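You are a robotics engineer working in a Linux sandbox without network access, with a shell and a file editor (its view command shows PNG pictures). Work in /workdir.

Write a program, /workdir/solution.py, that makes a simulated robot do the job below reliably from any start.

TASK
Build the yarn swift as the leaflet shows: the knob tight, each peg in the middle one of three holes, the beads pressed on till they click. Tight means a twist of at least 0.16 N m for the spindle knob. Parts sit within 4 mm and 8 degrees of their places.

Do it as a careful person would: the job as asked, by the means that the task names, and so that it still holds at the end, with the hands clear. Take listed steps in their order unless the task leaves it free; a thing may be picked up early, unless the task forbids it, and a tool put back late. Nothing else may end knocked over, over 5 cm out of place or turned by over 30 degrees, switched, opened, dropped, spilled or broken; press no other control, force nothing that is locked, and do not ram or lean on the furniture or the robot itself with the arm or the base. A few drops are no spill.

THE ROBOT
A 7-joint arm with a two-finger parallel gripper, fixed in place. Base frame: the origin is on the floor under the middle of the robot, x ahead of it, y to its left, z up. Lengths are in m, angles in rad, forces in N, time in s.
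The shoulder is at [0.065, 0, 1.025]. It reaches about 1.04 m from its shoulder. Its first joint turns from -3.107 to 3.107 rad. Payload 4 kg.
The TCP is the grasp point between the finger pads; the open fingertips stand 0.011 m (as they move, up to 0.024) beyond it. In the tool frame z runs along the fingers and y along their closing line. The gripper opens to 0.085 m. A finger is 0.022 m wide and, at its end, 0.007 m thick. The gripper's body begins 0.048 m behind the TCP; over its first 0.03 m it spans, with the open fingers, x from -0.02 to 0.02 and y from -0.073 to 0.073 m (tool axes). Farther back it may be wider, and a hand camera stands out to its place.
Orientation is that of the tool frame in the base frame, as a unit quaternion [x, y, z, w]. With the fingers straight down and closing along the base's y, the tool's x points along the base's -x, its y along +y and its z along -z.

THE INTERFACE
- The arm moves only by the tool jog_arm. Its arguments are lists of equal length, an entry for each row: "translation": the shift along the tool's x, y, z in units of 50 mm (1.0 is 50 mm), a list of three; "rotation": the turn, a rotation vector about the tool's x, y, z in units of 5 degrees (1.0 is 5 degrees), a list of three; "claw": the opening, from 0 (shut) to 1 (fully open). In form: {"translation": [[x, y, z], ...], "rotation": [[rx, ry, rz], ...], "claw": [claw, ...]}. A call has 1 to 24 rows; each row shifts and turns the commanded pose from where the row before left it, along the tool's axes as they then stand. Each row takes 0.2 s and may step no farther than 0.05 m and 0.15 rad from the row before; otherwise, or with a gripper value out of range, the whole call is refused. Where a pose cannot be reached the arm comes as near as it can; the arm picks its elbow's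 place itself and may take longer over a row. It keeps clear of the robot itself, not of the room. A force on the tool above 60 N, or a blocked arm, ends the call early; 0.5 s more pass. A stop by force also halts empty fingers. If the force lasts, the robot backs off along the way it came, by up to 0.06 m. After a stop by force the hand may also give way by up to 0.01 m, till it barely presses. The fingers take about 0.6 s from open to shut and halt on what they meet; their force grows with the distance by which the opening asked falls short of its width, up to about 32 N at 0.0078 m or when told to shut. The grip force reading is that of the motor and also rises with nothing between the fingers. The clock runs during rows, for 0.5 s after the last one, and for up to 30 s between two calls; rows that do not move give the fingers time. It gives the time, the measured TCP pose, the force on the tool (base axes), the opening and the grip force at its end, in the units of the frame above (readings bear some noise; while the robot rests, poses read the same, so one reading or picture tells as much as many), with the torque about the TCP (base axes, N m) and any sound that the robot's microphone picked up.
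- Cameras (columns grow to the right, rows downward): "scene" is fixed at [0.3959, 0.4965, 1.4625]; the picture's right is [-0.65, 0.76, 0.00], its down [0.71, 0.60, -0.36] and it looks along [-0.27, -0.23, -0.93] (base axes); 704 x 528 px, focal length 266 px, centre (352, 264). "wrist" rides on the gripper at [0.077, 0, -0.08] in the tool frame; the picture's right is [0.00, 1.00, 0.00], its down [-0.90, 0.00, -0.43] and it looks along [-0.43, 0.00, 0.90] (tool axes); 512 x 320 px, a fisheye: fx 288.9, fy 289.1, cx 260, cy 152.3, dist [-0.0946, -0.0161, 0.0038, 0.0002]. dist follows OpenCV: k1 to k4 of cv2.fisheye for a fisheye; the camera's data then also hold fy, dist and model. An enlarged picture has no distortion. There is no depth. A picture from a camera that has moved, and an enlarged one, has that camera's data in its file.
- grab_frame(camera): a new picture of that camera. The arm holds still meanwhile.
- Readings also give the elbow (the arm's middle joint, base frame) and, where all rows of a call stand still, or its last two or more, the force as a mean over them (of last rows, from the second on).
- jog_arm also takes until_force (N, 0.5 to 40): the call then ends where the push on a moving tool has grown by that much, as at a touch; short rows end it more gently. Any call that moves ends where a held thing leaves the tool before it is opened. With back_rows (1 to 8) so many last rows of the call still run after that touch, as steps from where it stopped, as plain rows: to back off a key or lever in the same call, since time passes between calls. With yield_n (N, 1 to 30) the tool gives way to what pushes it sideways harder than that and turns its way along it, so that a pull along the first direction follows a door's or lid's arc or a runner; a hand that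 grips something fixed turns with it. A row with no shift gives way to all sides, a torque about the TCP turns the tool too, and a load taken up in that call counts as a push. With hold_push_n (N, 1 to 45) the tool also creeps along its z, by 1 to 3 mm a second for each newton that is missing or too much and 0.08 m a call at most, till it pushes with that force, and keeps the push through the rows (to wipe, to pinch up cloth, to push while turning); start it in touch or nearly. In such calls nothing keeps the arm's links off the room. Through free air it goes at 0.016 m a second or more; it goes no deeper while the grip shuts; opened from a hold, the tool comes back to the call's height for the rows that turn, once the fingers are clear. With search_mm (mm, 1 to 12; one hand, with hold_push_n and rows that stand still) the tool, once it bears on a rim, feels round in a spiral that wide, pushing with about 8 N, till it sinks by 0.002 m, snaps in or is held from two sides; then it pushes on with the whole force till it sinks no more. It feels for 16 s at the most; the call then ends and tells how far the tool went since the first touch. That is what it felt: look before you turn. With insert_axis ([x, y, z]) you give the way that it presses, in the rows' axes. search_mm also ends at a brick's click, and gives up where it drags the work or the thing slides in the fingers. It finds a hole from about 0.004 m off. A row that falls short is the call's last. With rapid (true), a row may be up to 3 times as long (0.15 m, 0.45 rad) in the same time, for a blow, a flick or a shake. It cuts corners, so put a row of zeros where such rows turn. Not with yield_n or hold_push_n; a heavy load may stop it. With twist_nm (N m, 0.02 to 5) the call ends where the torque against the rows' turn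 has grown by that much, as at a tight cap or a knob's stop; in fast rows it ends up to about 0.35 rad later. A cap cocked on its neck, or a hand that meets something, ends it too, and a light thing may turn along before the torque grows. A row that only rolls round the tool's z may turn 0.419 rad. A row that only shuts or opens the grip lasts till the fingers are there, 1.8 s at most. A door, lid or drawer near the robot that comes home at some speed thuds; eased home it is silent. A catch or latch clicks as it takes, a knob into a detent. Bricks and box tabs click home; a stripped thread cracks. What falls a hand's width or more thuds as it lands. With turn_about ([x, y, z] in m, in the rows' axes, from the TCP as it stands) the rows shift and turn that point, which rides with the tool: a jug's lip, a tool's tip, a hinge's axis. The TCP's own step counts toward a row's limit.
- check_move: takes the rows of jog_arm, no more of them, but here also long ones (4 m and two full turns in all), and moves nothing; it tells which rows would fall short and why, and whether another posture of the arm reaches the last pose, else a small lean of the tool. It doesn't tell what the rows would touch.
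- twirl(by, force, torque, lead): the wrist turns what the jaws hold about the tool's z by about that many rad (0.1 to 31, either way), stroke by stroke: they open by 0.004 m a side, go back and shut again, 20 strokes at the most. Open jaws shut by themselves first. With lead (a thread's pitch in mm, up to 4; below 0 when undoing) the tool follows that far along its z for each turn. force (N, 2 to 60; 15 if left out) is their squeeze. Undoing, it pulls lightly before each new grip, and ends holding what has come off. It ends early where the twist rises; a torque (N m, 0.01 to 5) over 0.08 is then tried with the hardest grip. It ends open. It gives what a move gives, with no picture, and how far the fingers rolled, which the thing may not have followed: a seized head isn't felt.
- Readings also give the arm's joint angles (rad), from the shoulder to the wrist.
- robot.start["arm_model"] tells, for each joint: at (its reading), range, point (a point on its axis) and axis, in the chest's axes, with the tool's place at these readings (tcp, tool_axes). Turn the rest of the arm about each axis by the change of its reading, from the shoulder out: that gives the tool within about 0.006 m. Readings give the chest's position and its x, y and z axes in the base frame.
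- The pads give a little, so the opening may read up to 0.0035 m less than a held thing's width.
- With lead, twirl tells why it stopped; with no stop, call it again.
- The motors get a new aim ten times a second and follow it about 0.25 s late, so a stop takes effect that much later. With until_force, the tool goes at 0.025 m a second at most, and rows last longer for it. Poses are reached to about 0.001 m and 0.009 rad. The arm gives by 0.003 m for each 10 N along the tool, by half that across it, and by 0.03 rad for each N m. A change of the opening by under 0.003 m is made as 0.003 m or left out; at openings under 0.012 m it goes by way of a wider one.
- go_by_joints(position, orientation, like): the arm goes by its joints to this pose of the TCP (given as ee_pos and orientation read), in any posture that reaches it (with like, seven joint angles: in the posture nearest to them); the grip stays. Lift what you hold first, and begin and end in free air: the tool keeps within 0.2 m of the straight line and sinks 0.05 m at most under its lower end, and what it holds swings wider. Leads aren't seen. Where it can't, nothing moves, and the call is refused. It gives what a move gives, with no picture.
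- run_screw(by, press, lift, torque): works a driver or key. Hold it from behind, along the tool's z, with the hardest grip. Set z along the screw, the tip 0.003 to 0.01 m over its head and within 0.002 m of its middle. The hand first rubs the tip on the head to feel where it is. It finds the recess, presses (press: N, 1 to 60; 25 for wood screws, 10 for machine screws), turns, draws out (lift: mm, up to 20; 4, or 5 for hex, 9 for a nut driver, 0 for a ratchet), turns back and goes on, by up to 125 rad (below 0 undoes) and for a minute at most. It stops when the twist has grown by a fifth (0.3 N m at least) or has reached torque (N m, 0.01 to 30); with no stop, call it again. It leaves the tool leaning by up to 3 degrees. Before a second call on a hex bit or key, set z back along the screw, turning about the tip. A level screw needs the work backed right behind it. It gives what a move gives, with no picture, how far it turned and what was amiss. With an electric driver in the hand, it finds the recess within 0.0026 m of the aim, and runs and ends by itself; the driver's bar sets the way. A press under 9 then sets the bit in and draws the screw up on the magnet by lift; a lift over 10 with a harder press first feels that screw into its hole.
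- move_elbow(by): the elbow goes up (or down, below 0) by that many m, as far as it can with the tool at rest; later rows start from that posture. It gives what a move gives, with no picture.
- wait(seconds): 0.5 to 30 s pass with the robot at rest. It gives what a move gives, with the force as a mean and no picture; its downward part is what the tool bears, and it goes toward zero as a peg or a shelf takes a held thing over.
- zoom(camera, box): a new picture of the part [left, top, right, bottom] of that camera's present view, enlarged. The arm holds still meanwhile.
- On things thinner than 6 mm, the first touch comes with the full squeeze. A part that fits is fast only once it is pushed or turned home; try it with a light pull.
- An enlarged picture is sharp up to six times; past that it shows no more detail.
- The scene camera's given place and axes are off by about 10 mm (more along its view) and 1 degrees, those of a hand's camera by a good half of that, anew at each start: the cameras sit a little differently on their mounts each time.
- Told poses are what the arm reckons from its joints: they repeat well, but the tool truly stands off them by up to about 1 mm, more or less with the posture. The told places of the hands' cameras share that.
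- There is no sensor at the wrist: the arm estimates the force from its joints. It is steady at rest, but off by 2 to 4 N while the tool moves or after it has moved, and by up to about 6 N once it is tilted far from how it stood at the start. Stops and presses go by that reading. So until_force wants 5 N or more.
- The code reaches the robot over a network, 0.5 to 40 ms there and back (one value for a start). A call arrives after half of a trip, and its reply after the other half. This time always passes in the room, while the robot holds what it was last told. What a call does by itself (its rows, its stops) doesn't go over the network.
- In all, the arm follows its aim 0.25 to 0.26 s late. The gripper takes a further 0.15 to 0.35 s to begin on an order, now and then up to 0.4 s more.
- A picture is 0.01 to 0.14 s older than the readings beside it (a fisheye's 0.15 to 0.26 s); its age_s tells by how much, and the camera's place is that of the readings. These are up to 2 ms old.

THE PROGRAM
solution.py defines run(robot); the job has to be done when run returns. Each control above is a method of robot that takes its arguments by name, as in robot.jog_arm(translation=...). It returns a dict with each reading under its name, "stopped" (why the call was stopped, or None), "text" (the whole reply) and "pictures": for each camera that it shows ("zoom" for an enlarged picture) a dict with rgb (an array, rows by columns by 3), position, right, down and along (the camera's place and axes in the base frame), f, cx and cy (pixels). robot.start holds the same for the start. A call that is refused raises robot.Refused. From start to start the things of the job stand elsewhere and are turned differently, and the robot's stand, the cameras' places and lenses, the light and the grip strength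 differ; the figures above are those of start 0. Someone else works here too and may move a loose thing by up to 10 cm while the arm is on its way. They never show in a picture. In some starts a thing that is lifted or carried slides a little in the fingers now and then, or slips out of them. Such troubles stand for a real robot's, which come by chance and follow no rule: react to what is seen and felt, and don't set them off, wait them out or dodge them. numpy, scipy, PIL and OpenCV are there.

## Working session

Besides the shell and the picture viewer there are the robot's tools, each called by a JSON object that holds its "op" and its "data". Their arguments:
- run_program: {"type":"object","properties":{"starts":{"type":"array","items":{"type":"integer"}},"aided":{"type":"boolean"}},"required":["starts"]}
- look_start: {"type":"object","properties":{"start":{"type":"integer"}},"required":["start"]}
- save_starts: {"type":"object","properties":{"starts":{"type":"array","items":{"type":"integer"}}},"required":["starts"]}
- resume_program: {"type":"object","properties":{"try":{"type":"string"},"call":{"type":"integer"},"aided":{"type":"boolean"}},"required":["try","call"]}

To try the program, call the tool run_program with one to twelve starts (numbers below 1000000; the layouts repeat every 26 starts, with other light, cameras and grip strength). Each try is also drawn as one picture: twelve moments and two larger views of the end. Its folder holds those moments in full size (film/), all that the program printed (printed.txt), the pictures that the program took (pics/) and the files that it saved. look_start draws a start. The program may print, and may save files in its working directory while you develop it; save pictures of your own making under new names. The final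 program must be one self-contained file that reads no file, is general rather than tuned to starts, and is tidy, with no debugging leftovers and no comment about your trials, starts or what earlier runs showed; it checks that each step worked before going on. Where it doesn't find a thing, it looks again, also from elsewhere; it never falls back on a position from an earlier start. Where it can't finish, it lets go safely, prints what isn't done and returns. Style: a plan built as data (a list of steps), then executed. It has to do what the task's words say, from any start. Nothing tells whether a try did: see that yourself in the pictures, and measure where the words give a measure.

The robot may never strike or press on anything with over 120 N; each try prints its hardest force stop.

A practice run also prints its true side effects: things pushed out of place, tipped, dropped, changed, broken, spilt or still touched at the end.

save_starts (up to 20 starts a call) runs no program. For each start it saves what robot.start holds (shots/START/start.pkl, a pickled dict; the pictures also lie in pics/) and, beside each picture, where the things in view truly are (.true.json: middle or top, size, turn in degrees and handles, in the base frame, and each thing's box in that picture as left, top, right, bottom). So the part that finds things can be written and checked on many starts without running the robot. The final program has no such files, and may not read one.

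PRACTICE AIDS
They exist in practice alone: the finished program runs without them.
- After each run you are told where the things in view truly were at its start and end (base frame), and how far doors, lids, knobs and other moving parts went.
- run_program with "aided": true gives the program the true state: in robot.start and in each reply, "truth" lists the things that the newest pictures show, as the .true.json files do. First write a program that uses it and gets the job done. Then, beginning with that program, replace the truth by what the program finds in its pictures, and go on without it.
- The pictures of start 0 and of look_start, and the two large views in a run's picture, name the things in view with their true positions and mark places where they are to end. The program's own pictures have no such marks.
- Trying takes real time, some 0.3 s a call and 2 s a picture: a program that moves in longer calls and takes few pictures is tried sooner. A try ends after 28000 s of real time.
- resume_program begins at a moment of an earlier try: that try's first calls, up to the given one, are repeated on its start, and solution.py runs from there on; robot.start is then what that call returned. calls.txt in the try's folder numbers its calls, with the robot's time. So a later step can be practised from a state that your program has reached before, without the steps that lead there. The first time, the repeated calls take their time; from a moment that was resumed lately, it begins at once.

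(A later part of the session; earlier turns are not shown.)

```bash
cd /workdir; cat dev/p3.py
```

```text
# ---------------------------------------------------------------- the hand

SHOULDER = np.array([0.06, 0.0, 1.025])
UPPER_ARM, FOREARM, WRIST_TO_TCP = 0.4208, 0.3143, 0.3095
JOINT_SENSES = np.array([1, 1, -1, 1, -1, 1, -1])
JOINT_ENDS = np.array([3.05, 2.2, 3.05, 2.9, 3.05, 2.3, 3.05])
SWIVELS = np.arange(-5, 10) * 0.1       # of the elbow to the right, round the line from shoulder to wrist
WRIST_REACH = (0.29, 0.712)     # from the shoulder, short of the folded and the stretched arm
MAST = np.array([-0.055, 0.16, 0.0])    # the robot's own, which the elbow may meet on a swing to the left
FULL_OPENING = 0.085
PAD_HALF_WIDTH = 0.011


def attitude(yaw, lean):
    """Tool axes with the camera on the side yaw and the fingers leaning out that way."""
    out = heading(yaw)
    x = np.cos(lean) * out + np.sin(lean) * UP
    z = np.sin(lean) * out - np.cos(lean) * UP
    return np.column_stack([x, np.cross(z, x), z])


def yaw_and_lean(axes):
    return np.arctan2(axes[0, 1], -axes[1, 1]), np.arctan2(axes[2, 0], -axes[2, 2])


def bearing(p):
    return np.arctan2(p[1] - SHOULDER[1], p[0] - SHOULDER[0])


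def radius(p):
    return norm(flat(p - SHOULDER))


def wrist(tool):
    return tool.p - WRIST_TO_TCP * tool.R[:, 2]


def stretch(tool):
    return norm(wrist(tool) - SHOULDER)


def overreach(tool):
    """How far the wrist would lie outside its working range."""
    return max(0.0, stretch(tool) - WRIST_REACH[1], WRIST_REACH[0] - stretch(tool))


def twist(tool):
    """About how far the last joint would stand from the middle of its range."""
    return abs(wrap(yaw_and_lean(tool.R)[0] - bearing(tool.p)))


def postures(tool):
    """The joint angles that reach this pose: a row for each swivel and each way to bend the wrist."""
    line, right = (wrist(tool) - SHOULDER) / stretch(tool), heading(bearing(wrist(tool)) - np.pi / 2)
    span = np.clip(stretch(tool), 0.2, UPPER_ARM + FOREARM - MM)
    lift = np.arccos((UPPER_ARM ** 2 + span ** 2 - FOREARM ** 2) / (2 * UPPER_ARM * span))
    bend = np.arccos((span ** 2 - UPPER_ARM ** 2 - FOREARM ** 2) / (2 * UPPER_ARM * FOREARM))
    out = np.outer(np.cos(SWIVELS), np.cross(right, line)) + np.outer(np.sin(SWIVELS), right)
    along, hinge = np.cos(lift) * line + np.sin(lift) * out, np.cross(out, line)
    upper_arm = Rotation.from_matrix(np.stack([np.cross(hinge, along), hinge, along], -1))
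    hand = (upper_arm * Rotation.from_rotvec([0, bend, 0])).inv() * Rotation.from_matrix(tool.R * (-1, -1, 1))
    angles = np.column_stack([upper_arm.as_euler("ZYZ"), np.full(len(SWIVELS), bend), hand.as_euler("ZYZ")])
    other_way = angles * (1, 1, 1, 1, 1, -1, 1) + np.pi * np.array([0, 0, 0, 0, 1, 0, 1])
    return wrap(np.vstack([angles, other_way]) * JOINT_SENSES)


def links(angles):
    """The places of the elbow and the wrist and the tool's axes, for each row of joint angles."""
    angles = angles * JOINT_SENSES
    upper_arm = Rotation.from_euler("ZYZ", angles[:, :3])
    forearm = upper_arm * Rotation.from_euler("Y", angles[:, 3:4])
    elbow = SHOULDER + upper_arm.apply(UPPER_ARM * UP)
    axes = (forearm * Rotation.from_euler("ZYZ", angles[:, 4:])).as_matrix() * (-1, -1, 1)
    return elbow, elbow + forearm.apply(FOREARM * UP), axes


def strain(angles):
    """A cost for each posture that is near a joint's end, a straight shoulder, a straight or wound wrist, or the mast."""
    elbow, end, _ = links(angles)
    to_the_right = np.cross(elbow - SHOULDER, end - SHOULDER)[:, 2] / radius(end)
    upper_arm, forearm = (norm(flat(np.linspace(elbow, to, 12) - MAST)).min(0) for to in (SHOULDER, end))
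    wants = [*((0.5 - JOINT_ENDS + np.abs(angles)).T / 0.15), (0.35 - angles[:, 1]) / 0.12,
             (0.6 - np.abs(angles[:, 5])) / 0.25, (np.abs(angles[:, 4]) - np.where(angles[:, 5] > 0, 2.1, 1.3)) / 0.25,
             (0.16 - upper_arm) / 0.012, (0.12 - forearm) / 0.012]
    return (np.maximum(wants, 0) ** 2).sum(0) + ((to_the_right - 0.07) / 0.18) ** 2


def least_strain(tool):
    return strain(postures(tool)).min()


def fingertip(opening):
    """How far the fingertips stand beyond the TCP; the fingers swing on parallel links."""
    return np.sqrt(0.05715 ** 2 - (0.0366 - (FULL_OPENING - opening) / 2) ** 2) - 0.0331


def finger_balls(opening):
    """Balls (x, y, z, radius) that cover the fingers, in the tool's frame."""
    tip, y = fingertip(opening), opening / 2
    balls = [(x, y + 0.0036, tip - back, 0.0045) for x in (-0.0075, 0, 0.0075) for back in np.arange(4, 40, 6) * MM]
    for x in (-0.006, 0.006):
        balls += [(x, y + 0.011, tip - 0.026, 0.008), (x, y + 0.014, tip - 0.038, 0.011),
                  (x, y + 0.02, tip - 0.052, 0.013), (x, 0.039 + y / 2, -0.052, 0.015), (x, 0.052, -0.072, 0.016)]
    balls = np.array(balls)
    return np.vstack([balls, balls * (1, -1, 1, 1)])


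BODY_BALLS = np.array([(0, y, -0.066, 0.021) for y in (-0.03, -0.01, 0.01, 0.03)]
                      + [(0, 0, -back, 0.046) for back in np.arange(0.115, 0.33, 0.03)]
                      + [(0.08, 0, -0.095, 0.028), (0.055, 0, -0.115, 0.025), (0.06, 0, -0.16, 0.04)])


def hand_balls(opening):
    return np.vstack([finger_balls(opening), BODY_BALLS])


def room(solids, tools, balls):
    """The least distance between these solids and these balls, for each pose of the tool."""
    centres = np.array([tool.out(balls[:, :3]) for tool in tools])
    return np.minimum((distance_to(solids, centres) - balls[:, 3]).min(1), 1.0)


def straight(start, goal, step=0.03):
    shift, rotation = goal.p - start.p, turn_between(start.R, goal.R)
    count = int(np.ceil(max(norm(shift) / step, norm(rotation) / 0.12, 1)))
    return [Pose(start.p + k * shift, start.R @ turn(k * rotation)) for k in np.arange(1, count + 1) / count]


def swing(start, goal, angles):
    """The poses of a swing round the shoulder that keeps the wrist, now at these joint angles, from winding up."""
    def polar(tool, near):
        yaw, lean = yaw_and_lean(tool.R)
        angle = bearing(tool.p)
        return np.array([radius(tool.p), angle, tool.p[2], near + wrap(yaw - angle - near), lean])

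    begin = polar(start, angles[4] + angles[6])
    change = polar(goal, 0.0) - begin
    length = norm(change[:3] * (1, max(begin[0], begin[0] + change[0]), 1))
    count = int(np.ceil(max(length / 0.03, np.hypot(change[1] + change[3], change[4]) / 0.11, 1)))
    return [Pose(at_height(SHOULDER + r * heading(angle), z), attitude(angle + roll, lean))
            for r, angle, z, roll, lean in begin + np.arange(1, count + 1)[:, None] / count * change]


def within_reach(tool, farthest=1.0):
    """The pose, shifted toward or away from the shoulder till the arm reaches it."""
    inward = -heading(bearing(tool.p))
    tool = tool + max(0.0, radius(tool.p) - farthest) * inward
    while stretch(tool) > WRIST_REACH[1] and radius(tool.p) > 0.35:
        tool = tool + 0.005 * inward
    while stretch(tool) < WRIST_REACH[0]:
        tool = tool + -0.005 * inward
    return tool


class Hand:
    """Moves the tool and keeps its latest readings."""

    def __init__(self, robot):
        self.robot = robot
        self.opening = FULL_OPENING
        self.holding = 0.0      # the width of what the fingers hold
        self.heard = ""
        self.note(robot.start)
        self.aim = self.pose    # the commanded pose, from which the tool gives way under a load

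    def note(self, reply):
        self.reply = reply
        self.pose = Pose(np.array(reply["ee_pos"], float), Rotation.from_quat(reply["orientation"]).as_matrix())
        self.angles = np.array(reply["joint angles"], float)
        self.force = np.array(reply["ft_force"], float)
        self.width = reply["width"]
        self.heard += str(reply.get("heard", ""))
        if reply.get("stopped") or any(key.startswith("out of reach") for key in reply):
            self.aim = self.pose
        if self.width < self.holding - 0.007:
            self.holding = 0.0
            raise Trouble("the part slipped out of the fingers")
        return not reply.get("stopped")

    def follow(self, path, still=0, **guard):
        """Runs through these poses, a row each. False if the move was stopped."""
        path = [self.aim, *(straight(self.aim, path[0], 0.045) if path else []), *path[1:]]
        path += path[-1:] * still
        for first in range(0, len(path) - 1, 24):
            poses = path[first:first + 25]
            rows = [a.inverse() @ b for a, b in zip(poses, poses[1:])]
            self.aim = poses[-1]
            if not self.note(self.robot.jog_arm(
                    translation=[(s.p / 0.05).tolist() for s in rows],
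                    rotation=[(turn_between(np.eye(3), s.R) / (5 * DEG)).tolist() for s in rows],
                    claw=[float(self.opening / FULL_OPENING)] * len(rows), **guard)):
                return False
        return True

    def line(self, goal, step=0.03, **options):
        return self.follow(straight(self.aim, goal, step), **options)

    def shift(self, by, step=0.03, **options):
        return self.line(self.aim + by, step, **options)

    def settle(self, goal, point=np.zeros(3), within=0.45 * MM):
        """Brings a point that rides with the tool to where goal puts it, as nearly as the joints allow."""
        for attempt in range(7):
            miss = goal.out(point) - self.pose.out(point)
            askew = norm(turn_between(self.pose.R, goal.R))
            if norm(flat(miss)) < within + attempt * 0.05 * MM and abs(miss[2]) < 1.5 * MM and askew < 0.013:
                return
            target = self.aim + miss * (0.7 if norm(miss) < 1.5 * MM else 1)
            if askew > 0.01:
                target = self.aim @ self.pose.inverse() @ goal
            if not self.line(target, 0.005, still=2, until_force=14):
                break
        if norm(goal.out(point) - self.pose.out(point)) > 3 * MM:
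            raise Trouble("the hand doesn't get to its place")

    def hop(self, tool, angles):
        """Goes by the joints to this pose, in this posture. False if the move was stopped."""
        try:
            reply = self.robot.go_by_joints(position=tool.p.tolist(), like=angles.tolist(),
                                            orientation=Rotation.from_matrix(tool.R).as_quat().tolist())
        except self.robot.Refused:
            return self.line(tool)
        self.aim = tool
        return self.note(reply)

    def set_opening(self, opening):
        self.opening = float(np.clip(opening, 0, FULL_OPENING))
        self.holding = 0.0
        self.follow([], still=1)

    def rest(self, seconds=0.5):
        self.note(self.robot.wait(seconds=seconds))


class Eye:
    """Takes pictures with the hand camera, whose true mount on the hand is found by calibration."""

    def __init__(self, hand):
        self.hand = hand
        self.lens = hand.robot.start["pictures"]["wrist"]
        told = hand.pose.inverse() @ told_pose(self.lens)
        self.axes = Pose(np.zeros(3), told.R)
        self.mount = self.axes.inverse() @ told

    def camera(self, tool):
        return tool @ self.axes @ self.mount

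    def tool_for(self, target, yaw, lean, distance, aside=(0, 0)):
        """The tool's pose that has target at this distance before the camera, off its axis by aside."""
        tool = Pose(np.zeros(3), attitude(yaw, lean))
        return tool + (target - self.camera(tool).out([*aside, distance]))

    def view(self, picture, tool, camera):
        balls = np.vstack([finger_balls(self.hand.width), BODY_BALLS[:4]])
        balls[:, :3] = tool.out(balls[:, :3])
        return View(picture, camera, balls)

    def foresee(self, tool):
        """A view from this pose, good for asking what it would show."""
        return self.view(self.lens, tool, self.camera(tool))

    def taken(self, picture):
        return self.view(picture, self.hand.pose, Pose(self.hand.pose.p, told_pose(picture).R) @ self.mount)

    def wide(self):
        self.hand.rest()
        return self.taken(self.hand.robot.grab_frame(camera="wrist")["pictures"]["wrist"])

    def look(self, points, margin=0.01):
        """An enlarged picture of these points and what lies within margin of them."""
        self.hand.rest()
        around = (np.reshape(points, (-1, 1, 3)) + margin * heading(np.arange(8) * np.pi / 4)).reshape(-1, 3)
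        uv = self.foresee(self.hand.pose).pixels(around)
        size = np.array(self.lens["rgb"].shape[1::-1], float)
        low, high = np.clip(uv.min(0), 0, size), np.clip(uv.max(0), 0, size)
        half = np.clip((high - low).max() / 2, 40, size[1] / 2)
        middle = np.clip((low + high) / 2, half, size - half)
        box = [*(middle - half).tolist(), *(middle + half).tolist()]
        return self.taken(self.hand.robot.zoom(camera="wrist", box=box)["pictures"]["zoom"])

    def calibrate(self, sightings):
        """Fits the mount to (camera, point) pairs: one point of known height, as each view placed it."""
        frames = [camera @ self.mount.inverse() for camera, _ in sightings]
        seen = np.array([camera.into(point) for camera, point in sightings])
        rough = np.median([point for _, point in sightings], 0)

        def mount(x):
            return self.mount @ Pose(x[:3] * MM, turn(x[3:6] * MM))

        def misses(x):
            point = at_height(rough[:2] + x[6:] * MM, TABLE + DISC.size[2] * MM)
            rays = np.array([(frame @ mount(x)).into(point) for frame in frames])
            return (rays - seen * rays[:, 2:] / seen[:, 2:])[:, :2] / MM

        x = least_squares(lambda x: np.append(misses(x), x[:6] / 50), np.zeros(8), loss="soft_l1", f_scale=0.3).x
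        if np.percentile(norm(misses(x)), 75) > 0.8:
            raise Trouble("the views of the calibration don't agree")
        self.mount = mount(x)
```

```bash
cd /workdir; cat dev/p4.py dev/p5.py
```

```text
# ---------------------------------------------------------------- the table

CELL = 0.002
GRID = np.stack(np.meshgrid(np.arange(-0.95, 1.1, CELL), np.arange(-1.0, 1.0, CELL), [TABLE + 0.006]), -1)[:, :, 0]


def grown(mask, by):
    size = 2 * int(round(by / CELL)) + 1
    return cv2.dilate(mask.astype(np.uint8), cv2.getStructuringElement(cv2.MORPH_ELLIPSE, (size, size))) > 0


def shrunk(mask, by):
    return ~grown(~mask, by)


def patches(mask, least):
    """The connected parts of a mask that cover at least this area."""
    count, labels, stats, _ = cv2.connectedComponentsWithStats(mask.astype(np.uint8), connectivity=4)
    return [labels == k for k in range(1, count) if stats[k, cv2.CC_STAT_AREA] * CELL ** 2 >= least]


@dataclass(frozen=True)
class Blob:
    pose: Pose          # its middle, with x along its length
    length: float
    breadth: float
    colour: np.ndarray


class Map:
    """A picture laid out on the plane of the table."""

    def __init__(self, view, reach=0.42):
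        self.view = view
        column, row = np.round((view.camera.p - GRID[0, 0])[:2] / CELL).astype(int)
        cells = int(reach / CELL)
        self.window = np.s_[max(row - cells, 0):row + cells, max(column - cells, 0):column + cells]
        self.points = GRID[self.window]
        pixels = view.pixels(self.points)
        rgb = cv2.blur(sample(view.rgb, pixels).astype(np.float32), (2, 2)) + 4
        self.seen = (sample(view.unhidden(), pixels) > 0) & (view.camera.into(self.points)[..., 2] > 0)
        blueness = np.log(rgb[..., 2] / rgb[..., :2].max(-1))
        bluish = self.seen & (blueness > 0.04)
        if not bluish.any():
            raise Trouble("the table isn't in view")
        self.bare = self.seen & (blueness > 0.3 * np.median(blueness[bluish]))
        self.colours = rgb / np.median(rgb[bluish].mean(-1))

    def beneath(self, point):
        """Whether the camera looks down steeply enough on this point."""
        return norm(flat(point - self.view.camera.p)) < 0.9 * (self.view.camera.p[2] - TABLE)

    def cover(self, solids):
        """The cells that these solids hide."""
        eye = self.view.camera.p
        mask = np.zeros(self.seen.shape, np.uint8)
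        for solid in solids:
            rays = solid.surface() - eye
            cast = eye + rays * (self.points[0, 0, 2] - eye[2]) / np.minimum(rays[:, 2:], -0.02)
            cells = np.round((cast - self.points[0, 0])[:, :2] / CELL).astype(np.int32)
            cv2.fillConvexPoly(mask, cv2.convexHull(cells), 1)
        return mask > 0

    def blobs(self, solids):
        """What lies on the table beneath the camera, besides these solids."""
        known = grown(self.cover(solids), 0.004)
        strange = grown(shrunk(self.seen & ~self.bare & ~known, CELL), CELL)
        for patch in patches(strange, 1.2e-4):
            rim = grown(patch, 0.006) & ~grown(patch, CELL) & self.seen & ~known
            if patch.sum() * CELL ** 2 < 0.035 and rim.any() and self.bare[rim].mean() > 0.6:
                middle, sides, angle = cv2.minAreaRect(self.points[patch][:, :2].astype(np.float32))
                yaw = angle * DEG + (sides[1] > sides[0]) * np.pi / 2
                if self.beneath(at_height(middle, TABLE)):
                    yield Blob(upright(at_height(middle, TABLE), yaw), max(sides) + CELL, min(sides) + CELL,
                               np.median(self.colours[patch], 0))

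    def paper_edge(self):
        """Points where a large bright sheet borders on the bare table."""
        bright = self.seen & ~self.bare & (self.colours[..., 1] > 1.15)
        sheets = [grown(patch, 0.004) & self.bare for patch in patches(grown(bright, CELL), 0.022)]
        return self.points[np.any([np.zeros_like(bright), *sheets], 0)]


def leaflet_solids(edge):
    """The leaning leaflet, from points on its border, most of which lie along its foot."""
    if len(edge) < 100:
        return []

    def best_line(yaw):
        depth = edge @ heading(yaw)
        counts, bounds = np.histogram(depth, np.arange(depth.min(), depth.max() + 0.016, 0.008))
        return counts.max(), yaw, bounds[counts.argmax()] + 0.004

    _, yaw, depth = max(best_line(yaw) for yaw in bearing(edge.mean(0)) + np.arange(-50, 50, 0.5) * DEG)
    foot = upright(at_height(depth * heading(yaw), TABLE), yaw)
    along = foot.into(edge)
    ends = np.percentile(along[np.abs(along[:, 0]) < 0.006, 1], [1, 99])
    board = Pose(np.array([0, ends.mean(), 0]), turn([0, -60 * DEG, 0])) @ Pose(np.array([0.15, 0, -0.06]))
    return [Solid(foot @ board, np.array([0.16, max(np.ptp(ends) / 2, 0.44 - np.ptp(ends) / 2) + 0.01, 0.06]))]


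def guesses(kind, blob):
    """The poses in which a part of this kind could make this blob, or a blob of which this is a part."""
    length, breadth, height = np.array(kind.size) * MM
    along = blob.pose.R[:, 0]
    if not kind.colour(blob.colour):
        return []
    if kind is PEG:
        if not (0.06 < blob.length < 0.125 and blob.breadth < 0.024):
            return []
        return [lying(kind, blob.pose.p + way * (blob.length - height) / 2, way) for way in (along, -along)]
    if kind in ARMS:
        return [blob.pose] * bool(0.15 < blob.length < 1.1 * length and 0.8 < blob.breadth / breadth < 1.9)
    if not (0.75 < blob.length / length < 1.2 + 0.8 * height / length and blob.breadth > 0.4 * breadth):
        return []
    turns = np.linspace(0, kind.period, int(kind.period / (11 * DEG)), endpoint=False) if kind.period else [0]
    return [upright(blob.pose.p, blob.pose.yaw + by) for by in turns]


def lying(kind, spot, way):
    """The pose of a round part on its side over this spot, with its x axis down and its top toward way."""
    foot = spot + (kind.width * UP - kind.size[2] * way) / 2 * MM
    return Pose(foot, np.column_stack([-UP, np.cross(way, -UP), way]))


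def sight(view, kind, pose, reach, others=()):
    """Fits a part that rests in about this pose on the table.

    An arm is also tried farther along its length, since its edges and most of its holes fit there as well,
    and a bead that doesn't fit well upright is tried on its side.
    """
    def fit(start):
        turns = kind.period > 0 or start.toppled
        return view.match(kind, start, reach, others, give=(5, 5, 3, 0, 0, 8 * turns)), start

    def best(fits):
        return max(fits, key=lambda fit: fit[0].quality - 0.08 * fit[1].toppled)

    match, pose = best(fit(pose + by * pose.R[:, 0]) for by in (np.arange(-6, 7) * 0.02 if kind in ARMS else [0]))
    if kind is BEAD and match.quality < 0.8:
        spot = Thing(kind, pose).spot
        starts = [Pose(spot)] + [lying(kind, spot, way) for way in heading(np.arange(20) * np.pi / 10)]
        match, pose = best([(match, pose), *map(fit, starts)])
    ray = match.pose.out(kind.size[2] * MM * UP) - view.camera.p
    return replace(match, pose=match.pose + ray * (pose.p[2] - match.pose.p[2]) / ray[2])


class Scene:
    """What is known to stand on the table."""

    def __init__(self, eye):
        self.eye = eye
        self.things = []
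        self.held = None
        self.leaflet = []
        self.paper_edge = np.zeros((0, 3))
        self.table = np.zeros(GRID.shape[:2], bool)

    def of(self, kind):
        return [thing for thing in self.things if thing.kind is kind]

    def loose(self, *kinds):
        return [t for t in self.things if t.kind in (kinds or KINDS) and not t.fitted and t is not self.held]

    def missing(self):
        return [kind for kind in KINDS if len(self.of(kind)) < kind.count]

    def forget(self, thing):
        self.things = [other for other in self.things if other is not thing]

    def solids(self, *but):
        return self.leaflet + [s for thing in self.things if thing not in (self.held, *but) for s in thing.solids()]

    def notice(self, charting=False):
        """Looks round: forgets the loose things that are gone from their places and finds the new ones."""
        chart = Map(self.eye.wide())
        if charting:
            self.table[chart.window] |= chart.bare
            self.paper_edge = np.vstack([self.paper_edge, chart.paper_edge()])
            self.leaflet = leaflet_solids(self.paper_edge)
        for thing in self.loose():
            place = shrunk(chart.cover(thing.solids()), 0.004)
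            open_to_view = place & chart.seen & ~grown(chart.cover(self.solids(thing)), 0.004)
            if open_to_view.sum() > max(12, 0.3 * place.sum()) and chart.bare[open_to_view].mean() > 0.45:
                self.forget(thing)
        for blob in chart.blobs(self.solids()):
            self.identify(blob, [kind for kind in KINDS if kind is not PEG])
        for rack in self.of(RACK):
            if PEG in self.missing() and chart.beneath(rack.pose.p):
                self.count_pegs(rack)
            for blob in chart.blobs(self.solids()) if PEG in self.missing() else []:
                self.identify(blob, [PEG])

    def identify(self, blob, kinds):
        open_kinds = [kind for kind in kinds if sum(thing.fitted for thing in self.of(kind)) < kind.count]
        trials = [(kind, pose) for kind in open_kinds for pose in guesses(kind, blob)]
        if trials:
            ends = blob.pose.out([(way * (blob.length - blob.breadth) / 2, 0, 0.01) for way in (-1, 1)])
            view = self.eye.look(ends, blob.breadth / 2 + 0.025)
            self.add(*max(((kind, sight(view, kind, pose, 0.016, self.solids())) for kind, pose in trials),
                          key=lambda trial: trial[1].quality))

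    def count_pegs(self, rack):
        view = self.eye.look([rack.pose.p, rack.pose.p + 0.106 * UP], 0.05)
        for hole in rack.pose.out(RACK_HOLES):
            if all(norm(flat(peg.pose.p - hole)) > 0.02 for peg in self.of(PEG)):
                self.add(PEG, sight(view, PEG, Pose(hole), 0.004, self.solids()))

    def add(self, kind, match):
        if match.quality >= 0.5 and match.count >= 25:
            thing = Thing(kind, match.pose)
            for earlier in self.loose(kind):
                if kind.count == 1 or norm(earlier.spot - thing.spot) < kind.size[1] * MM:
                    self.forget(earlier)
            self.things.append(thing)


# ---------------------------------------------------------------- planning

CRUISE = TABLE + 0.135      # nothing loose stands this high
TABLETOP = Solid(Pose(TABLE * UP), np.array([2, 2, 0.022]))    # with whatever may lie flat on it
FINGER_PLAY = 0.011         # the fingers open this much wider than a part
PEG_RADIUS = 0.140          # the middle one of an arm's three holes
ARM_HEIGHT = 0.062
ANY_LEAN = (25, 35, 15, 50)
LYING_LEANS = (70, 62, 78, 90, -90, 110, -110, 125, -125)     # the later ones only serve to turn a part round
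SURVEY = [(0.44, 25, by) for by in (-45, -15, 15, 45)] + [(0.62, 40, by) for by in (45, 15, -15, -45)]
SECOND_LOOKS = [(0.58, 30, by) for by in range(-48, 49, 16)] + [(0.74, 40, by) for by in range(36, -37, -12)]
CALIBRATION = [(0, 25, 0.28, (0, 0)), (0, 25, 0.15, (0, 0)), (0, 25, 0.17, (0.07, -0.02)),
               (0, 25, 0.17, (-0.07, -0.02)), (0, 42, 0.17, (0, 0)), (65, 20, 0.17, (0, 0)), (130, 8, 0.18, (0, 0)),
               (0, 3, 0.17, (0, 0.02)), (-55, 20, 0.17, (0, 0)), (-110, 8, 0.18, (0, 0))]


def grip(kind, lean):
    """The tool's pose in the frame of a part that it holds with the fingers leaning this much from its axis."""
    axes = attitude(0, lean)
    inset = min(PAD_HALF_WIDTH, 0.002 / max(np.tan(lean), 1e-3))
    corner = np.array([kind.grip[0], 0, kind.grip[1]]) * MM - (inset, 0, 0)
    return Pose(corner - axes @ (-PAD_HALF_WIDTH, 0, fingertip(kind.width * MM)), axes)


def side_grip(kind, lean):
    """The same for a part that lies on its side; with a lean below 0, the camera is on the side of its foot."""
    axes = attitude(np.pi * (lean < 0), lean)
    down, _, up = axes[:, 2]
    depth = (kind.width / 2 - 1.5) * MM - PAD_HALF_WIDTH * abs(up)
    return Pose((kind.grip[1] + 6) * MM * UP + (depth / down - fingertip(kind.width * MM)) * axes[:, 2], axes)


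def workable(hold):
    """Whether the camera looks down on a part that is stood upright in this hold."""
    return -45 * DEG < np.arctan2(hold.R[0, 2], -hold.R[2, 2]) < 85 * DEG


def spun(pose, period):
    """The poses that look like this one."""
    if pose.toppled:
        return [pose]
    period = period or 15 * DEG
    return [pose @ upright(np.zeros(3), by) for by in np.arange(round(2 * np.pi / period)) * period]


def awkwardness(tools, clearance):
    """A cost for working in these poses with this much room; infinite where it can't be done."""
    if clearance < 0.002 or twist(tools[0]) > 136 * DEG or any(overreach(tool) > 0 for tool in tools):
        return np.inf
    strained = least_strain(tools[0])
    if strained > 16:
        return np.inf
    return (twist(tools[0]) / (60 * DEG)) ** 2 + 0.4 * strained + (max(0.0, 0.014 - clearance) / 0.004) ** 2


@dataclass(frozen=True)
class Pick:
    cost: float
    part: Pose          # the part's pose, turned so that its y axis lies along the closing line
    tool: Pose
    way_out: np.ndarray


def plan_pick(thing, leans, solids, extra=lambda tool, hold: 0.0):
    """The handiest way to take a thing, or None. extra(tool, hold) adds to the cost."""
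    kind = thing.kind
    balls = hand_balls(kind.width * MM + FINGER_PLAY)
    solids = [s for s in solids if s.distance(thing.pose.p) < 0.35]
    carried = np.column_stack([Thing(kind, Pose(np.zeros(3))).surface(), np.zeros(len(thing.surface()))])
    picks = []
    for rank, lean in enumerate(np.array(LYING_LEANS if thing.pose.toppled else leans) * DEG):
        hold = (side_grip if thing.pose.toppled else grip)(kind, lean).inverse()
        for part in spun(thing.pose, kind.period):
            tool = part @ hold.inverse()
            for way_out in [0.06 * UP] + [-0.09 * tool.R[:, 2]] * bool(30 * DEG < lean < 60 * DEG):
                shifts = [k * way_out for k in (0, 0.25, 0.5, 0.75, 1)] + [way_out + k * UP for k in (0.03, 0.06, 0.1)]
                tools = [tool + shift for shift in shifts]
                if np.isfinite(awkwardness(tools[:5], 1.0)):
                    above = [s for s in solids if s.pose.p[2] > thing.top[2]]
                    clearance = min(room(solids, tools, balls).min(),
                                    room(above, [part + shift for shift in shifts], carried).min())
                    cost = 0.7 * rank + (way_out[2] != 0.06) + awkwardness(tools[:5], clearance) + extra(tool, hold)
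                    picks.append(Pick(cost, part, tool, way_out))
    return min((pick for pick in picks if np.isfinite(pick.cost)), key=lambda pick: pick.cost, default=None)


def plan_seat(kind, hold, seat, rise, solids, square=False, shun=()):
    """The handiest turn of a part that is lowered by rise into seat, and its cost; yaws to shun cost more.

    With square, the fingers had best close along or across the seat's x: aslant, they set the cross turning.
    """
    balls = hand_balls(kind.width * MM + FINGER_PLAY)
    solids = [s for s in solids if s.distance(seat.p) < 0.35]
    options = []
    for part in spun(seat, kind.period if kind is not KNOB else 0):
        tools = [(part + k * rise * UP) @ hold.inverse() for k in (0, 0.5, 1)]
        if np.isfinite(awkwardness(tools, 1.0)):
            aslant = square * np.sin(2 * (part.yaw - seat.yaw)) ** 2
            shunned = sum(abs(wrap(part.yaw - yaw)) < 7 * DEG for yaw in shun)
            options.append((awkwardness(tools, room(solids, tools, balls).min()) + 4 * aslant + 3 * shunned, part))
    return min(options, key=lambda option: option[0], default=(np.inf, None))


def plan_press(bead, solids):
    """The handiest pose in which the shut fingers' lowest edge rests on top of a bead that has this pose."""
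    options = []
    for lean in np.array([20, 30, 40]) * DEG:
        axes = attitude(0, lean)
        hold = Pose(BEAD.size[2] * MM * UP - axes @ (-PAD_HALF_WIDTH, 0, fingertip(0)), axes).inverse()
        cost, seat = plan_seat(BEAD, hold, bead, 0.03, solids, square=True)
        options += [(cost + 3 * lean, seat @ hold.inverse())] if np.isfinite(cost) else []
    if not options:
        raise Trouble("the fingers can't get at the bead")
    return min(options, key=lambda option: option[0])[1]


def swift_at(cross):
    """The things of a finished swift whose pale arm has this yaw."""
    ends = [cross.p + PEG_RADIUS * heading(cross.yaw + k * np.pi / 2) for k in range(4)]
    return ([Thing(BASE, cross)]
            + [Thing(DARK_ARM, upright(cross.p + ARM_HEIGHT * UP, cross.yaw + by)) for by in (0, np.pi / 2)]
            + [Thing(kind, Pose(end + z * UP)) for end in ends for kind, z in ((PEG, 0.068), (DISC, 0.084), (BEAD, 0.16))])


def plan_swift(scene):
    """Where the swift is to stand and how its cross is to lie: within reach and clear of what stays."""
    base, small = scene.of(BASE)[0], scene.loose(BEARING, WASHER, COLLAR, KNOB, DISC, BEAD)
    lasting = scene.solids(base, *small)
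    tall = scene.solids(base, *small, *scene.loose(*ARMS))
    shifts = [np.zeros(3)] + [far * heading(k * np.pi / 8) for far in (0.015, 0.03, 0.043, 0.07) for k in range(16)]
    options = []
    for shift in shifts:
        spot = base.pose.p + shift
        rim = spot + 0.076 * heading(np.arange(24) * np.pi / 12) + 0.004 * UP
        if shift.any() and distance_to(lasting, rim).min() < 0.006:
            continue
        cost = 3 * shift.any() + 30 * norm(shift) + 20 * (norm(shift) > 0.05)
        cost += sum(norm(thing.pose.p - spot) < 0.105 for thing in small) * shift.any()
        cost += 3000 * overreach(upright(spot + 0.112 * UP) @ grip(KNOB, 0))
        for yaw in bearing(spot) - np.arange(0, 90, 5) * DEG:
            cross = upright(spot, yaw)
            clearance = distance_to(tall, np.vstack([arm.surface() for arm in swift_at(cross)[1:3]])).min()
            beside = np.abs(cross.into(np.array([thing.pose.p for thing in small]))[:, :2])
            covered = ((beside.min(1) < 0.055) & (beside.max(1) < 0.24)).sum()
            options.append((cost + covered + (max(0.0, 0.04 - clearance) / 0.008) ** 2
                            + 3 * (wrap(yaw - bearing(spot) + np.pi / 4)) ** 2, cross))
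    return min(options, key=lambda option: option[0])[1]


def plan_turn(cross, angle, solids):
    """The handiest grip on an end of the cross for turning it by this angle."""
    balls = hand_balls(CROSS.width * MM + FINGER_PLAY)

    def cost(tool):
        tools = [about(cross.p, k * angle) @ tool + rise * UP for k in (0, 0.5, 1) for rise in (0, 0.03, 0.06)]
        return awkwardness(tools, room(solids, tools, balls).min())

    arms = spun(cross + ARM_HEIGHT * UP, CROSS.period)
    tool = min((arm @ grip(CROSS, lean * DEG) for arm in arms for lean in (25, 40)), key=cost)
    if not np.isfinite(cost(tool)):
        raise Trouble("the fingers can't get at the cross")
    return tool


def plan_spot(scene, thing, solids):
    """The nearest free spot on the table where a thing is easy to take again."""
    half = max(thing.kind.size) / 2 * MM
    spots = GRID[::8, ::8][shrunk(grown(scene.table, 0.004), 0.06)[::8, ::8]]
    spots = spots[(radius(spots) > 0.42) & (radius(spots) < (0.62 if thing.pose.toppled else 0.68))]
    gaps = np.minimum(distance_to(solids, spots), distance_to(solids, spots + 0.07 * UP) - 0.03)
    costs = norm(spots - thing.spot) + 20 * np.maximum(0, half + 0.04 - gaps)
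    if not len(spots) or gaps[costs.argmin()] < half + 0.012:
        raise Trouble("there is no free place on the table")
    return at_height(spots[costs.argmin()], TABLE)


def plan_put(scene, hold, later):
    """The pose in which to put the held thing down, clear of the solids that come later, or None.

    An arm goes back to where it lay; a part that lay on its side is turned so that it can be stood up next time.
    """
    thing, solids = scene.held, scene.solids()
    kind = thing.kind
    spot = thing.spot if kind in ARMS else plan_spot(scene, thing, solids + later)
    if not thing.pose.toppled:
        return plan_seat(kind, hold, upright(spot, thing.pose.yaw), 0.035, solids)[1]
    options = []
    for way in heading(np.arange(24) * np.pi / 12):
        cost, seat = plan_seat(kind, hold, lying(kind, spot, way), 0.035, solids)
        pick = seat and plan_pick(Thing(kind, seat), (), solids, lambda tool, hold: 100 * (not workable(hold)))
        options += [(cost + 2 * pick.cost, seat)] if pick else []
    return min(options, key=lambda option: option[0], default=(np.inf, None))[1]


def plan_route(hand, goal, balls, solids):
    """A clear way for the tool: straight there if that is short, else up, round the shoulder and down."""
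    start = hand.pose
    ends = room(solids, [start, goal], balls)
    lowest = [(tool.out(balls[:, :3])[:, 2] - balls[:, 3]).min() for tool in (start, goal)]
    if min(lowest) > CRUISE or norm(flat(goal.p - start.p)) < 0.08:
        path = swing(start, goal, hand.angles)
        if room(solids, path, balls).min() > np.clip(ends.min() - 0.002, 0.004, 0.015):
            return path
    level = max(tool.p[2] + max(0.0, CRUISE - low) for tool, low in zip((start, goal), lowest))
    routes = []
    for farthest in (1.0, 0.68, 0.58, 0.48):
        for z in level + np.arange(5) * 0.03:
            a, b = (within_reach(Pose(at_height(tool.p, z), tool.R), farthest) for tool in (start, goal))
            rise, fall = (highest_above(tool, z) for tool in (start, goal))
            legs = (straight(start, rise, 0.015) + straight(rise, a), swing(a, b, hand.angles),
                    straight(b, fall) + straight(fall, goal, 0.015))
            needs = (np.clip(ends[0] - 0.002, -0.01, 0.005), 0.02, np.clip(ends[1] - 0.002, -0.01, 0.005))
            spare = min(room(solids, leg, balls).min() - need for leg, need in zip(legs, needs))
            routes.append((spare, sum(legs, [])))
            if spare > 0:
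                return routes[-1][1]
    spare, route = max(routes, key=lambda option: option[0])
    if spare < -0.006:
        raise Trouble("there is no clear way")
    return route


def plan_postures(angles, route):
    """The smoothest and least strained postures along a route, from these joint angles on."""
    costs, paths = np.zeros(1), angles[None, None]
    for tool in route:
        options = postures(tool)
        totals = costs + 4 * ((options[:, None] - paths[:, -1]) ** 2).sum(-1)
        costs = totals.min(1) + strain(options) * (3 if tool is route[-1] else 0.3)
        paths = np.concatenate([paths[totals.argmin(1)], options[:, None]], 1)
    return paths[costs.argmin(), 1:]


def plan_hop(hand, route, slack):
    """How many poses of a route one move by the joints can cover within their slack, and its last posture."""
    path = plan_postures(hand.angles, route)
    corners = np.array([(0, 0, 0), (0.08, 0, -0.1), (0, 0.07, 0), (0, -0.07, 0)])
    marks = np.array([tool.out(corners) for tool in (hand.pose, *route)])
    for count in range(len(route), 0, -1):
        angles = np.linspace(hand.angles, path[count - 1], 2 * count + 1)
        _, end, axes = links(angles)
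        misses = end[:, None] + (corners + WRIST_TO_TCP * UP) @ axes.transpose(0, 2, 1)
        misses -= (marks[np.arange(2 * count + 1) // 2] + marks[np.arange(1, 2 * count + 2) // 2]) / 2
        misses -= np.linspace(misses[0], misses[-1], len(misses))
        if (np.all(norm(misses[1:]).max(1) < np.repeat(slack[:count], 2)) and np.ptp(angles, axis=0).max() < 1.5
                and strain(angles).max() < strain(np.vstack([hand.angles, path[:count]])).max() + 5):
            return count, path[count - 1]
    return 0, None


def highest_above(tool, z):
    """The pose raised toward this height as far as the arm reaches."""
    while z > tool.p[2] and stretch(Pose(at_height(tool.p, z), tool.R)) > WRIST_REACH[1] + 0.008:
        z -= 0.005
    return Pose(at_height(tool.p, z), tool.R)
```

```bash
cd /workdir; sed -n 1,345p dev/p6.py
```

```text
# ---------------------------------------------------------------- the work

ATTEMPTS = 8
KNOB_TWIST = 0.3            # N m; well over the 0.16 that count as tight
KNOB_TURNS = 3.5            # a knob that is tight sooner than this sits cocked on its thread
HARDEST_PRESS = 42.0        # N
HEIGHT_BLUR = 0.003         # a picture from above doesn't tell smaller changes of height
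SEARCHES = ((10, 2.5), (20, 2.5), (20, 4), (24, 2.5))   # the push (N) and the spiral's width (mm)
SMALL = (BEARING, WASHER, COLLAR, KNOB, DISC, BEAD)


@dataclass(frozen=True)
class Step:
    title: str
    action: Callable
    kind: Kind = None
    depth: float = 0.0      # mm that the part goes down from where it meets its spindle, hole or peg
    end: int = None         # the end of the cross, counted round from the pale arm's; None for the spindle
    finish: Callable = None


class Builder:
    """Carries out the steps of the plan."""

    def __init__(self, robot):
        self.robot = robot
        self.hand = Hand(robot)
        self.eye = Eye(self.hand)
        self.scene = Scene(self.eye)
        self.table_bearing = bearing(self.hand.pose.p)
        self.planned = None     # the pose that the swift is to have, with x along the pale arm
        self.cross = None       # the pose that it has
        self.done = {}          # the finished steps, with the things that they fitted
        self.hold = None        # the held part's pose in the tool's frame
        self.tried = []         # the attitudes of this step's earlier grips
        self.jammed = []        # the yaws at which this step's part didn't go on

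    def attempt(self, step):
        if self.scene.held and not self.hand.holding:
            self.look_after_slip()
        self.done[step] = step.action(self, step)
        self.tried, self.jammed = [], []

    # Moving about

    @property
    def part(self):
        """The pose of the held part."""
        return self.hand.pose @ self.hold

    def in_hand(self):
        return Thing(self.scene.held.kind, self.part).solids() if self.scene.held else []

    def hiding(self, thing):
        return self.scene.solids(thing) + self.in_hand()

    def balls(self):
        balls = hand_balls(max(self.hand.width, self.hand.opening))
        if not self.scene.held:
            return balls
        points = Thing(self.scene.held.kind, self.hold).surface()
        return np.vstack([balls, np.column_stack([points, np.zeros(len(points))])])

    def travel(self, goal):
        """Goes through free air, by the joints wherever their way keeps close to the route."""
        hand, balls, solids = self.hand, self.balls(), self.scene.solids()
        hand.aim = hand.pose
        route = plan_route(hand, goal, balls, solids)
        while route:
            slack = np.clip(0.4 * room([*solids, TABLETOP], route, balls), 0.003, 0.015)
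            count, angles = plan_hop(hand, route, slack)
            if not (hand.hop(route[count - 1], angles) if count else hand.follow(route[:2])):
                hand.shift(0.02 * UP, 0.005)
                raise Trouble("the hand met something on its way")
            route = route[count or 2:]
        if norm(hand.pose.p - goal.p) > 0.008 or norm(turn_between(hand.pose.R, goal.R)) > 0.05:
            hand.settle(goal, within=3 * MM)

    def open_wide(self):
        """Gets empty fingers out of the camera's way."""
        if not self.scene.held and self.hand.opening < FULL_OPENING:
            self.hand.set_opening(FULL_OPENING)

    def look_from(self, distance, lean, angle, charting=False):
        """Looks down on the table from this distance from the shoulder."""
        camera = at_height(SHOULDER + distance * heading(angle), TABLE + 0.38)
        self.travel(within_reach(self.eye.tool_for(camera, angle, lean * DEG, 0)))
        self.open_wide()
        self.scene.notice(charting)

    def look_over(self, point):
        distance = np.clip(radius(point) - 0.02, 0.36, 0.66)
        self.look_from(distance, np.interp(radius(point), (0.5, 0.85), (25, 45)), bearing(point))

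    def look_after_slip(self):
        self.scene.forget(self.scene.held)
        self.scene.held = None
        self.hand.rest(2)
        self.look_over(self.hand.pose.p)

    # Getting ready

    def find_table(self, step):
        picture = self.robot.start["pictures"]["scene"]
        chart = Map(View(picture, told_pose(picture)), reach=1.2)
        points = chart.points[chart.bare & (np.abs(radius(chart.points) - 0.6) < 0.25)]
        if len(points):
            self.table_bearing = bearing(points.mean(0))

    def survey(self):
        self.scene = Scene(self.eye)
        way = 1 if bearing(self.hand.pose.p) < self.table_bearing else -1
        for distance, lean, by in SURVEY:
            self.look_from(distance, lean, self.table_bearing + way * by * DEG, charting=True)

    def search(self, found):
        """Looks from one place after the other till found() holds."""
        for distance, lean, by in SECOND_LOOKS + SURVEY:
            if found():
                return True
            self.look_from(distance, lean, self.table_bearing + by * DEG)
        return found()

    def calibrate(self, step):
        """Finds how the camera really sits, by viewing a disc from all round."""
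        self.survey()
        if not self.search(lambda: self.scene.of(DISC)):
            raise Lost("no disc is to be seen")
        solids, balls = self.scene.solids(), hand_balls(FULL_OPENING)

        def stands(disc):
            tools = [self.eye.tool_for(disc.top, bearing(disc.top) + by * DEG, lean * DEG, distance, aside)
                     for by, lean, distance, aside in CALIBRATION]
            return [tool for tool, free in zip(tools, room(solids, tools, balls))
                    if free > 0.022 and not overreach(tool) and least_strain(tool) < 5]

        disc = max(self.scene.of(DISC), key=lambda disc: len(stands(disc)) - abs(radius(disc.top) - 0.58))
        sightings, pose = [], disc.pose
        for tool in stands(disc):
            self.travel(tool)
            view = self.eye.look(disc.top, 0.045)
            match = max((view.match(DISC, pose + rise * UP, 0.025, give=(5, 5, 8, 0, 0, 0))
                         for rise in (0, 0.006, -0.006)), key=lambda match: match.quality)
            if match.quality > 0.6:
                pose = match.pose
                sightings.append((view.camera, Thing(DISC, match.pose).top))
        if len(sightings) < 6:
            raise Trouble("too few views of the disc")
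        self.eye.calibrate(sightings)

    def find_parts(self, step):
        self.survey()
        if not self.search(lambda: not self.scene.missing()):
            raise Lost("not found: " + ", ".join(kind.name for kind in self.scene.missing()))

    def make_room(self, step):
        """Slides the base within reach and takes away the parts over which the cross would stand."""
        if self.scene.held:
            self.put_aside()
        base = self.find(BASE)
        self.planned = self.planned or plan_swift(self.scene)
        shift = flat(self.planned.p - base.pose.p)
        for thing in self.scene.loose(*SMALL):
            sweep = base.pose.p + np.linspace(0, 1, 5)[:, None] * shift
            crowded = norm(shift) > 0.008 and norm(thing.pose.p - sweep).min() < 0.082 + thing.kind.size[0] / 2 * MM
            later = swift_at(self.planned)[:{BEARING: 1, WASHER: 1, COLLAR: 3, KNOB: 3}.get(thing.kind)]
            pick = plan_pick(thing, thing.kind.leans[:2], self.scene.solids(thing, base) + solids_of(later))
            if thing in self.scene.things and (crowded or pick is None or pick.cost > 4 or pick.way_out[:2].any()):
                self.take(thing, ANY_LEAN)
                self.put_aside()
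        if norm(shift) > 0.008:
            self.grasp(base, BASE.leans)
            self.hand.shift(flat(self.planned.p - self.part.p) + 0.0025 * UP, 0.002, still=2)
            self.hand.shift(-0.0025 * UP, still=1)
            self.let_go(upright(at_height(self.part.p, TABLE)), TABLE)
        self.cross = upright(base.pose.p, self.planned.yaw)

    # Taking and putting down

    def obstacles(self, thing):
        return self.scene.solids(thing, *self.scene.of(RACK)[:thing.kind is PEG and not thing.pose.toppled])

    def find(self, kind):
        """The handiest loose thing of this kind; if none is known, looks under the hand and then all over the table."""
        if not self.scene.loose(kind):
            self.look_over(self.hand.pose.p)
            if not self.search(lambda: self.scene.loose(kind)):
                raise Lost(f"the {kind.name} is nowhere to be seen")

        def cost(thing):
            pick = plan_pick(thing, kind.leans[:2], self.obstacles(thing))
            return (pick.cost if pick else 1000) + radius(thing.pose.p)

        return min(self.scene.loose(kind), key=cost)

    def grasp(self, thing, leans, use=lambda hold: 0.0):
        """Shuts the fingers on a thing and gives the way out. use(hold) is the cost of what is to be done with it."""
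        kind, hand = thing.kind, self.hand

        def plan():
            def extra(tool, hold):
                return use(hold) + 2 * sum(norm(turn_between(tool.R, axes)) < 0.3 for axes in self.tried)

            pick = plan_pick(thing, leans, self.obstacles(thing), extra)
            if pick is None:
                self.uncover(thing)
                raise Trouble(f"the fingers couldn't get at the {kind.name}")
            return pick

        pick = plan()
        yaw, lean = yaw_and_lean(pick.tool.R)
        self.travel(within_reach(self.eye.tool_for(thing.spot, yaw, max(lean, 15 * DEG), 0.32)))
        self.open_wide()
        self.scene.notice()
        if thing not in self.scene.things:
            raise Trouble(f"the {kind.name} has been moved")
        pick = plan()
        self.tried.append(pick.tool.R)
        hand.set_opening(kind.width * MM + FINGER_PLAY)
        self.travel(pick.tool + pick.way_out)
        view = self.eye.look([thing.pose.p, thing.top], min(0.11, kind.size[0] / 2 * MM + 0.02))
        match = sight(view, kind, thing.pose, 0.014, self.scene.solids(thing))
        if match.quality < 0.4:
            self.scene.forget(thing)
            self.look_over(thing.pose.p)
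            raise Trouble(f"the {kind.name} isn't where it was")
        change = match.pose @ thing.pose.inverse()
        moved = norm(match.pose.p - thing.pose.p) > 0.02 or norm(turn_between(match.pose.R, thing.pose.R)) > 0.5
        thing.pose = match.pose
        if moved:
            raise Trouble(f"the {kind.name} has been moved")
        self.pinch(kind, change @ pick.tool, pick.way_out)
        self.scene.held, self.hold = thing, hand.pose.inverse() @ change @ pick.part
        self.hold = self.hold + (0, -self.hold.p[1], 0)
        return pick.way_out

    def pinch(self, kind, tool, way_out):
        """Goes in to this pose and shuts the fingers; backs out unless they then hold a part of this kind."""
        hand = self.hand
        hand.settle(tool + 0.7 * way_out, within=1.2 * MM)
        reached = self.approach(tool)
        if reached:
            hand.settle(tool, within=0.8 * MM)
            hand.set_opening(0)
        if not reached or abs(hand.width - kind.width * MM) > 0.003:
            hand.set_opening(kind.width * MM + FINGER_PLAY)
            hand.line(tool + way_out, 0.008)
            raise Trouble(f"the fingers missed the {kind.name}")
        hand.holding = hand.width

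    def take(self, thing, leans, use=lambda hold: 0.0):
        way_out = self.grasp(thing, leans, use)
        self.hand.shift(way_out * (1 if way_out[:2].any() else 0.55), 0.006)

    def uncover(self, thing):
        """Makes room for the fingers round a thing: turns the cross away from it, or takes a neighbour aside."""
        swift = [other for other in self.scene.things if other.fitted]
        rest = self.scene.solids(thing, *swift)
        for angle in np.array([0, 10, -10, 20, -20, 30, -30, 45, -45] if self.crossed() else []) * DEG:
            angle += wrap(self.planned.yaw - self.cross.yaw, np.pi / 2)
            turned = [Thing(other.kind, about(self.cross.p, angle) @ other.pose) for other in swift]
            clear = distance_to(rest, np.vstack([other.surface() for other in turned[1:]])).min() > 0.005
            if abs(angle) > 4 * DEG and clear and plan_pick(thing, thing.kind.leans, rest + solids_of(turned)):
                return self.turn_cross(angle)
        for other in sorted(self.scene.loose(*SMALL), key=lambda other: norm(other.pose.p - thing.pose.p)):
            if other is not thing and distance_to(thing.solids(), other.pose.p) < 0.07:
                if plan_pick(other, ANY_LEAN, self.obstacles(other)):
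                    self.take(other, ANY_LEAN)
                    return self.put_aside()
        self.scene.forget(thing)
        self.look_over(thing.pose.p)

    def approach(self, tool):
        """Goes to this pose with care; False if something is in the way."""
        for _ in range(3):
            before = self.hand.pose.p
            if self.hand.line(tool, 0.004, until_force=9) or norm(self.hand.pose.p - tool.p) < 2.5 * MM:
                return True
            if norm(self.hand.pose.p - before) < 2 * MM:
                break
        return False

    def lower(self, seat, beyond):
        """Lowers the held part till it bears or is this far beyond seat. Gives its height over seat."""
        for _ in range(3):
            before = self.part.p[2]
            way = (self.hand.aim @ self.hold).p[2] - seat.p[2] + beyond
            if way < 0.5 * MM or self.hand.shift(-way * UP, 0.0025, until_force=9) or before - self.part.p[2] < 1.5 * MM:
                break
        return self.part.p[2] - seat.p[2]

    def release(self, kind, clear_of):
        """Opens the fingers round a part of this kind and lifts them over this height."""
        hand = self.hand
        hand.set_opening(kind.width * MM + FINGER_PLAY)
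        hand.line(highest_above(hand.pose, max(hand.pose.p[2] + 0.05, clear_of + 0.04)), 0.008)

    def let_go(self, pose, clear_of):
        """Releases the held part, which then has this pose."""
        thing, self.scene.held = self.scene.held, None
        thing.pose = pose
        self.release(thing.kind, max(clear_of, thing.top[2]))
        return thing

    def put_aside(self):
        seat = plan_put(self.scene, self.hold, solids_of(swift_at(self.planned)) if self.planned else [])
        if seat is None:
            raise Trouble(f"the {self.scene.held.kind.name} can't be put down")
        self.travel((seat + 0.033 * UP) @ self.hold.inverse())
        self.lower(seat, beyond=0.002)
        self.let_go(Pose(at_height(self.part.p, seat.p[2]), seat.R), TABLE)

    # Keeping track of the swift, whose arms turn at the lightest touch

    def crossed(self):
        return any(arm.fitted for arm in self.scene.of(DARK_ARM))

    def landmark(self):
        """The outline that shows best where the swift is, and its pose."""
        for kind, arm in ((CROSS, DARK_ARM), (PALE_ARM, PALE_ARM)):
            if any(thing.fitted for thing in self.scene.of(arm)):
                return kind, self.cross + ARM_HEIGHT * UP
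        return BASE, self.cross

    def move_swift(self, change):
        """Takes note that the base, with all that is on it, has made this move."""
        for thing in self.scene.things:
            if thing.fitted or thing.kind is BASE:
                thing.pose = change @ thing.pose
        self.cross = change @ self.cross

    def measure_swift(self, view, reach=0.004):
        """Finds how the swift has shifted, by up to reach, and how its arms have turned. False if it doesn't show."""
        kind, pose = self.landmark()
        for half in np.minimum([2 * DEG, np.pi], kind.period / 2):
            yaws = np.linspace(-half, half, 2 * round(half / (1.6 * DEG)) + 1)
            match = view.match(kind, pose, reach, self.in_hand(), give=(1, 1, 0, 0, 0, 3 * (half > 0)), yaws=yaws)
            if match.quality > 0.5:
                break
        if match.quality > 0.35:
            self.move_swift(match.pose @ pose.inverse())
        return match.quality > 0.35

    def watch_arms(self):
        """Waits till the arms, if any are on, stand still. Gives the angle by which they had turned."""
```

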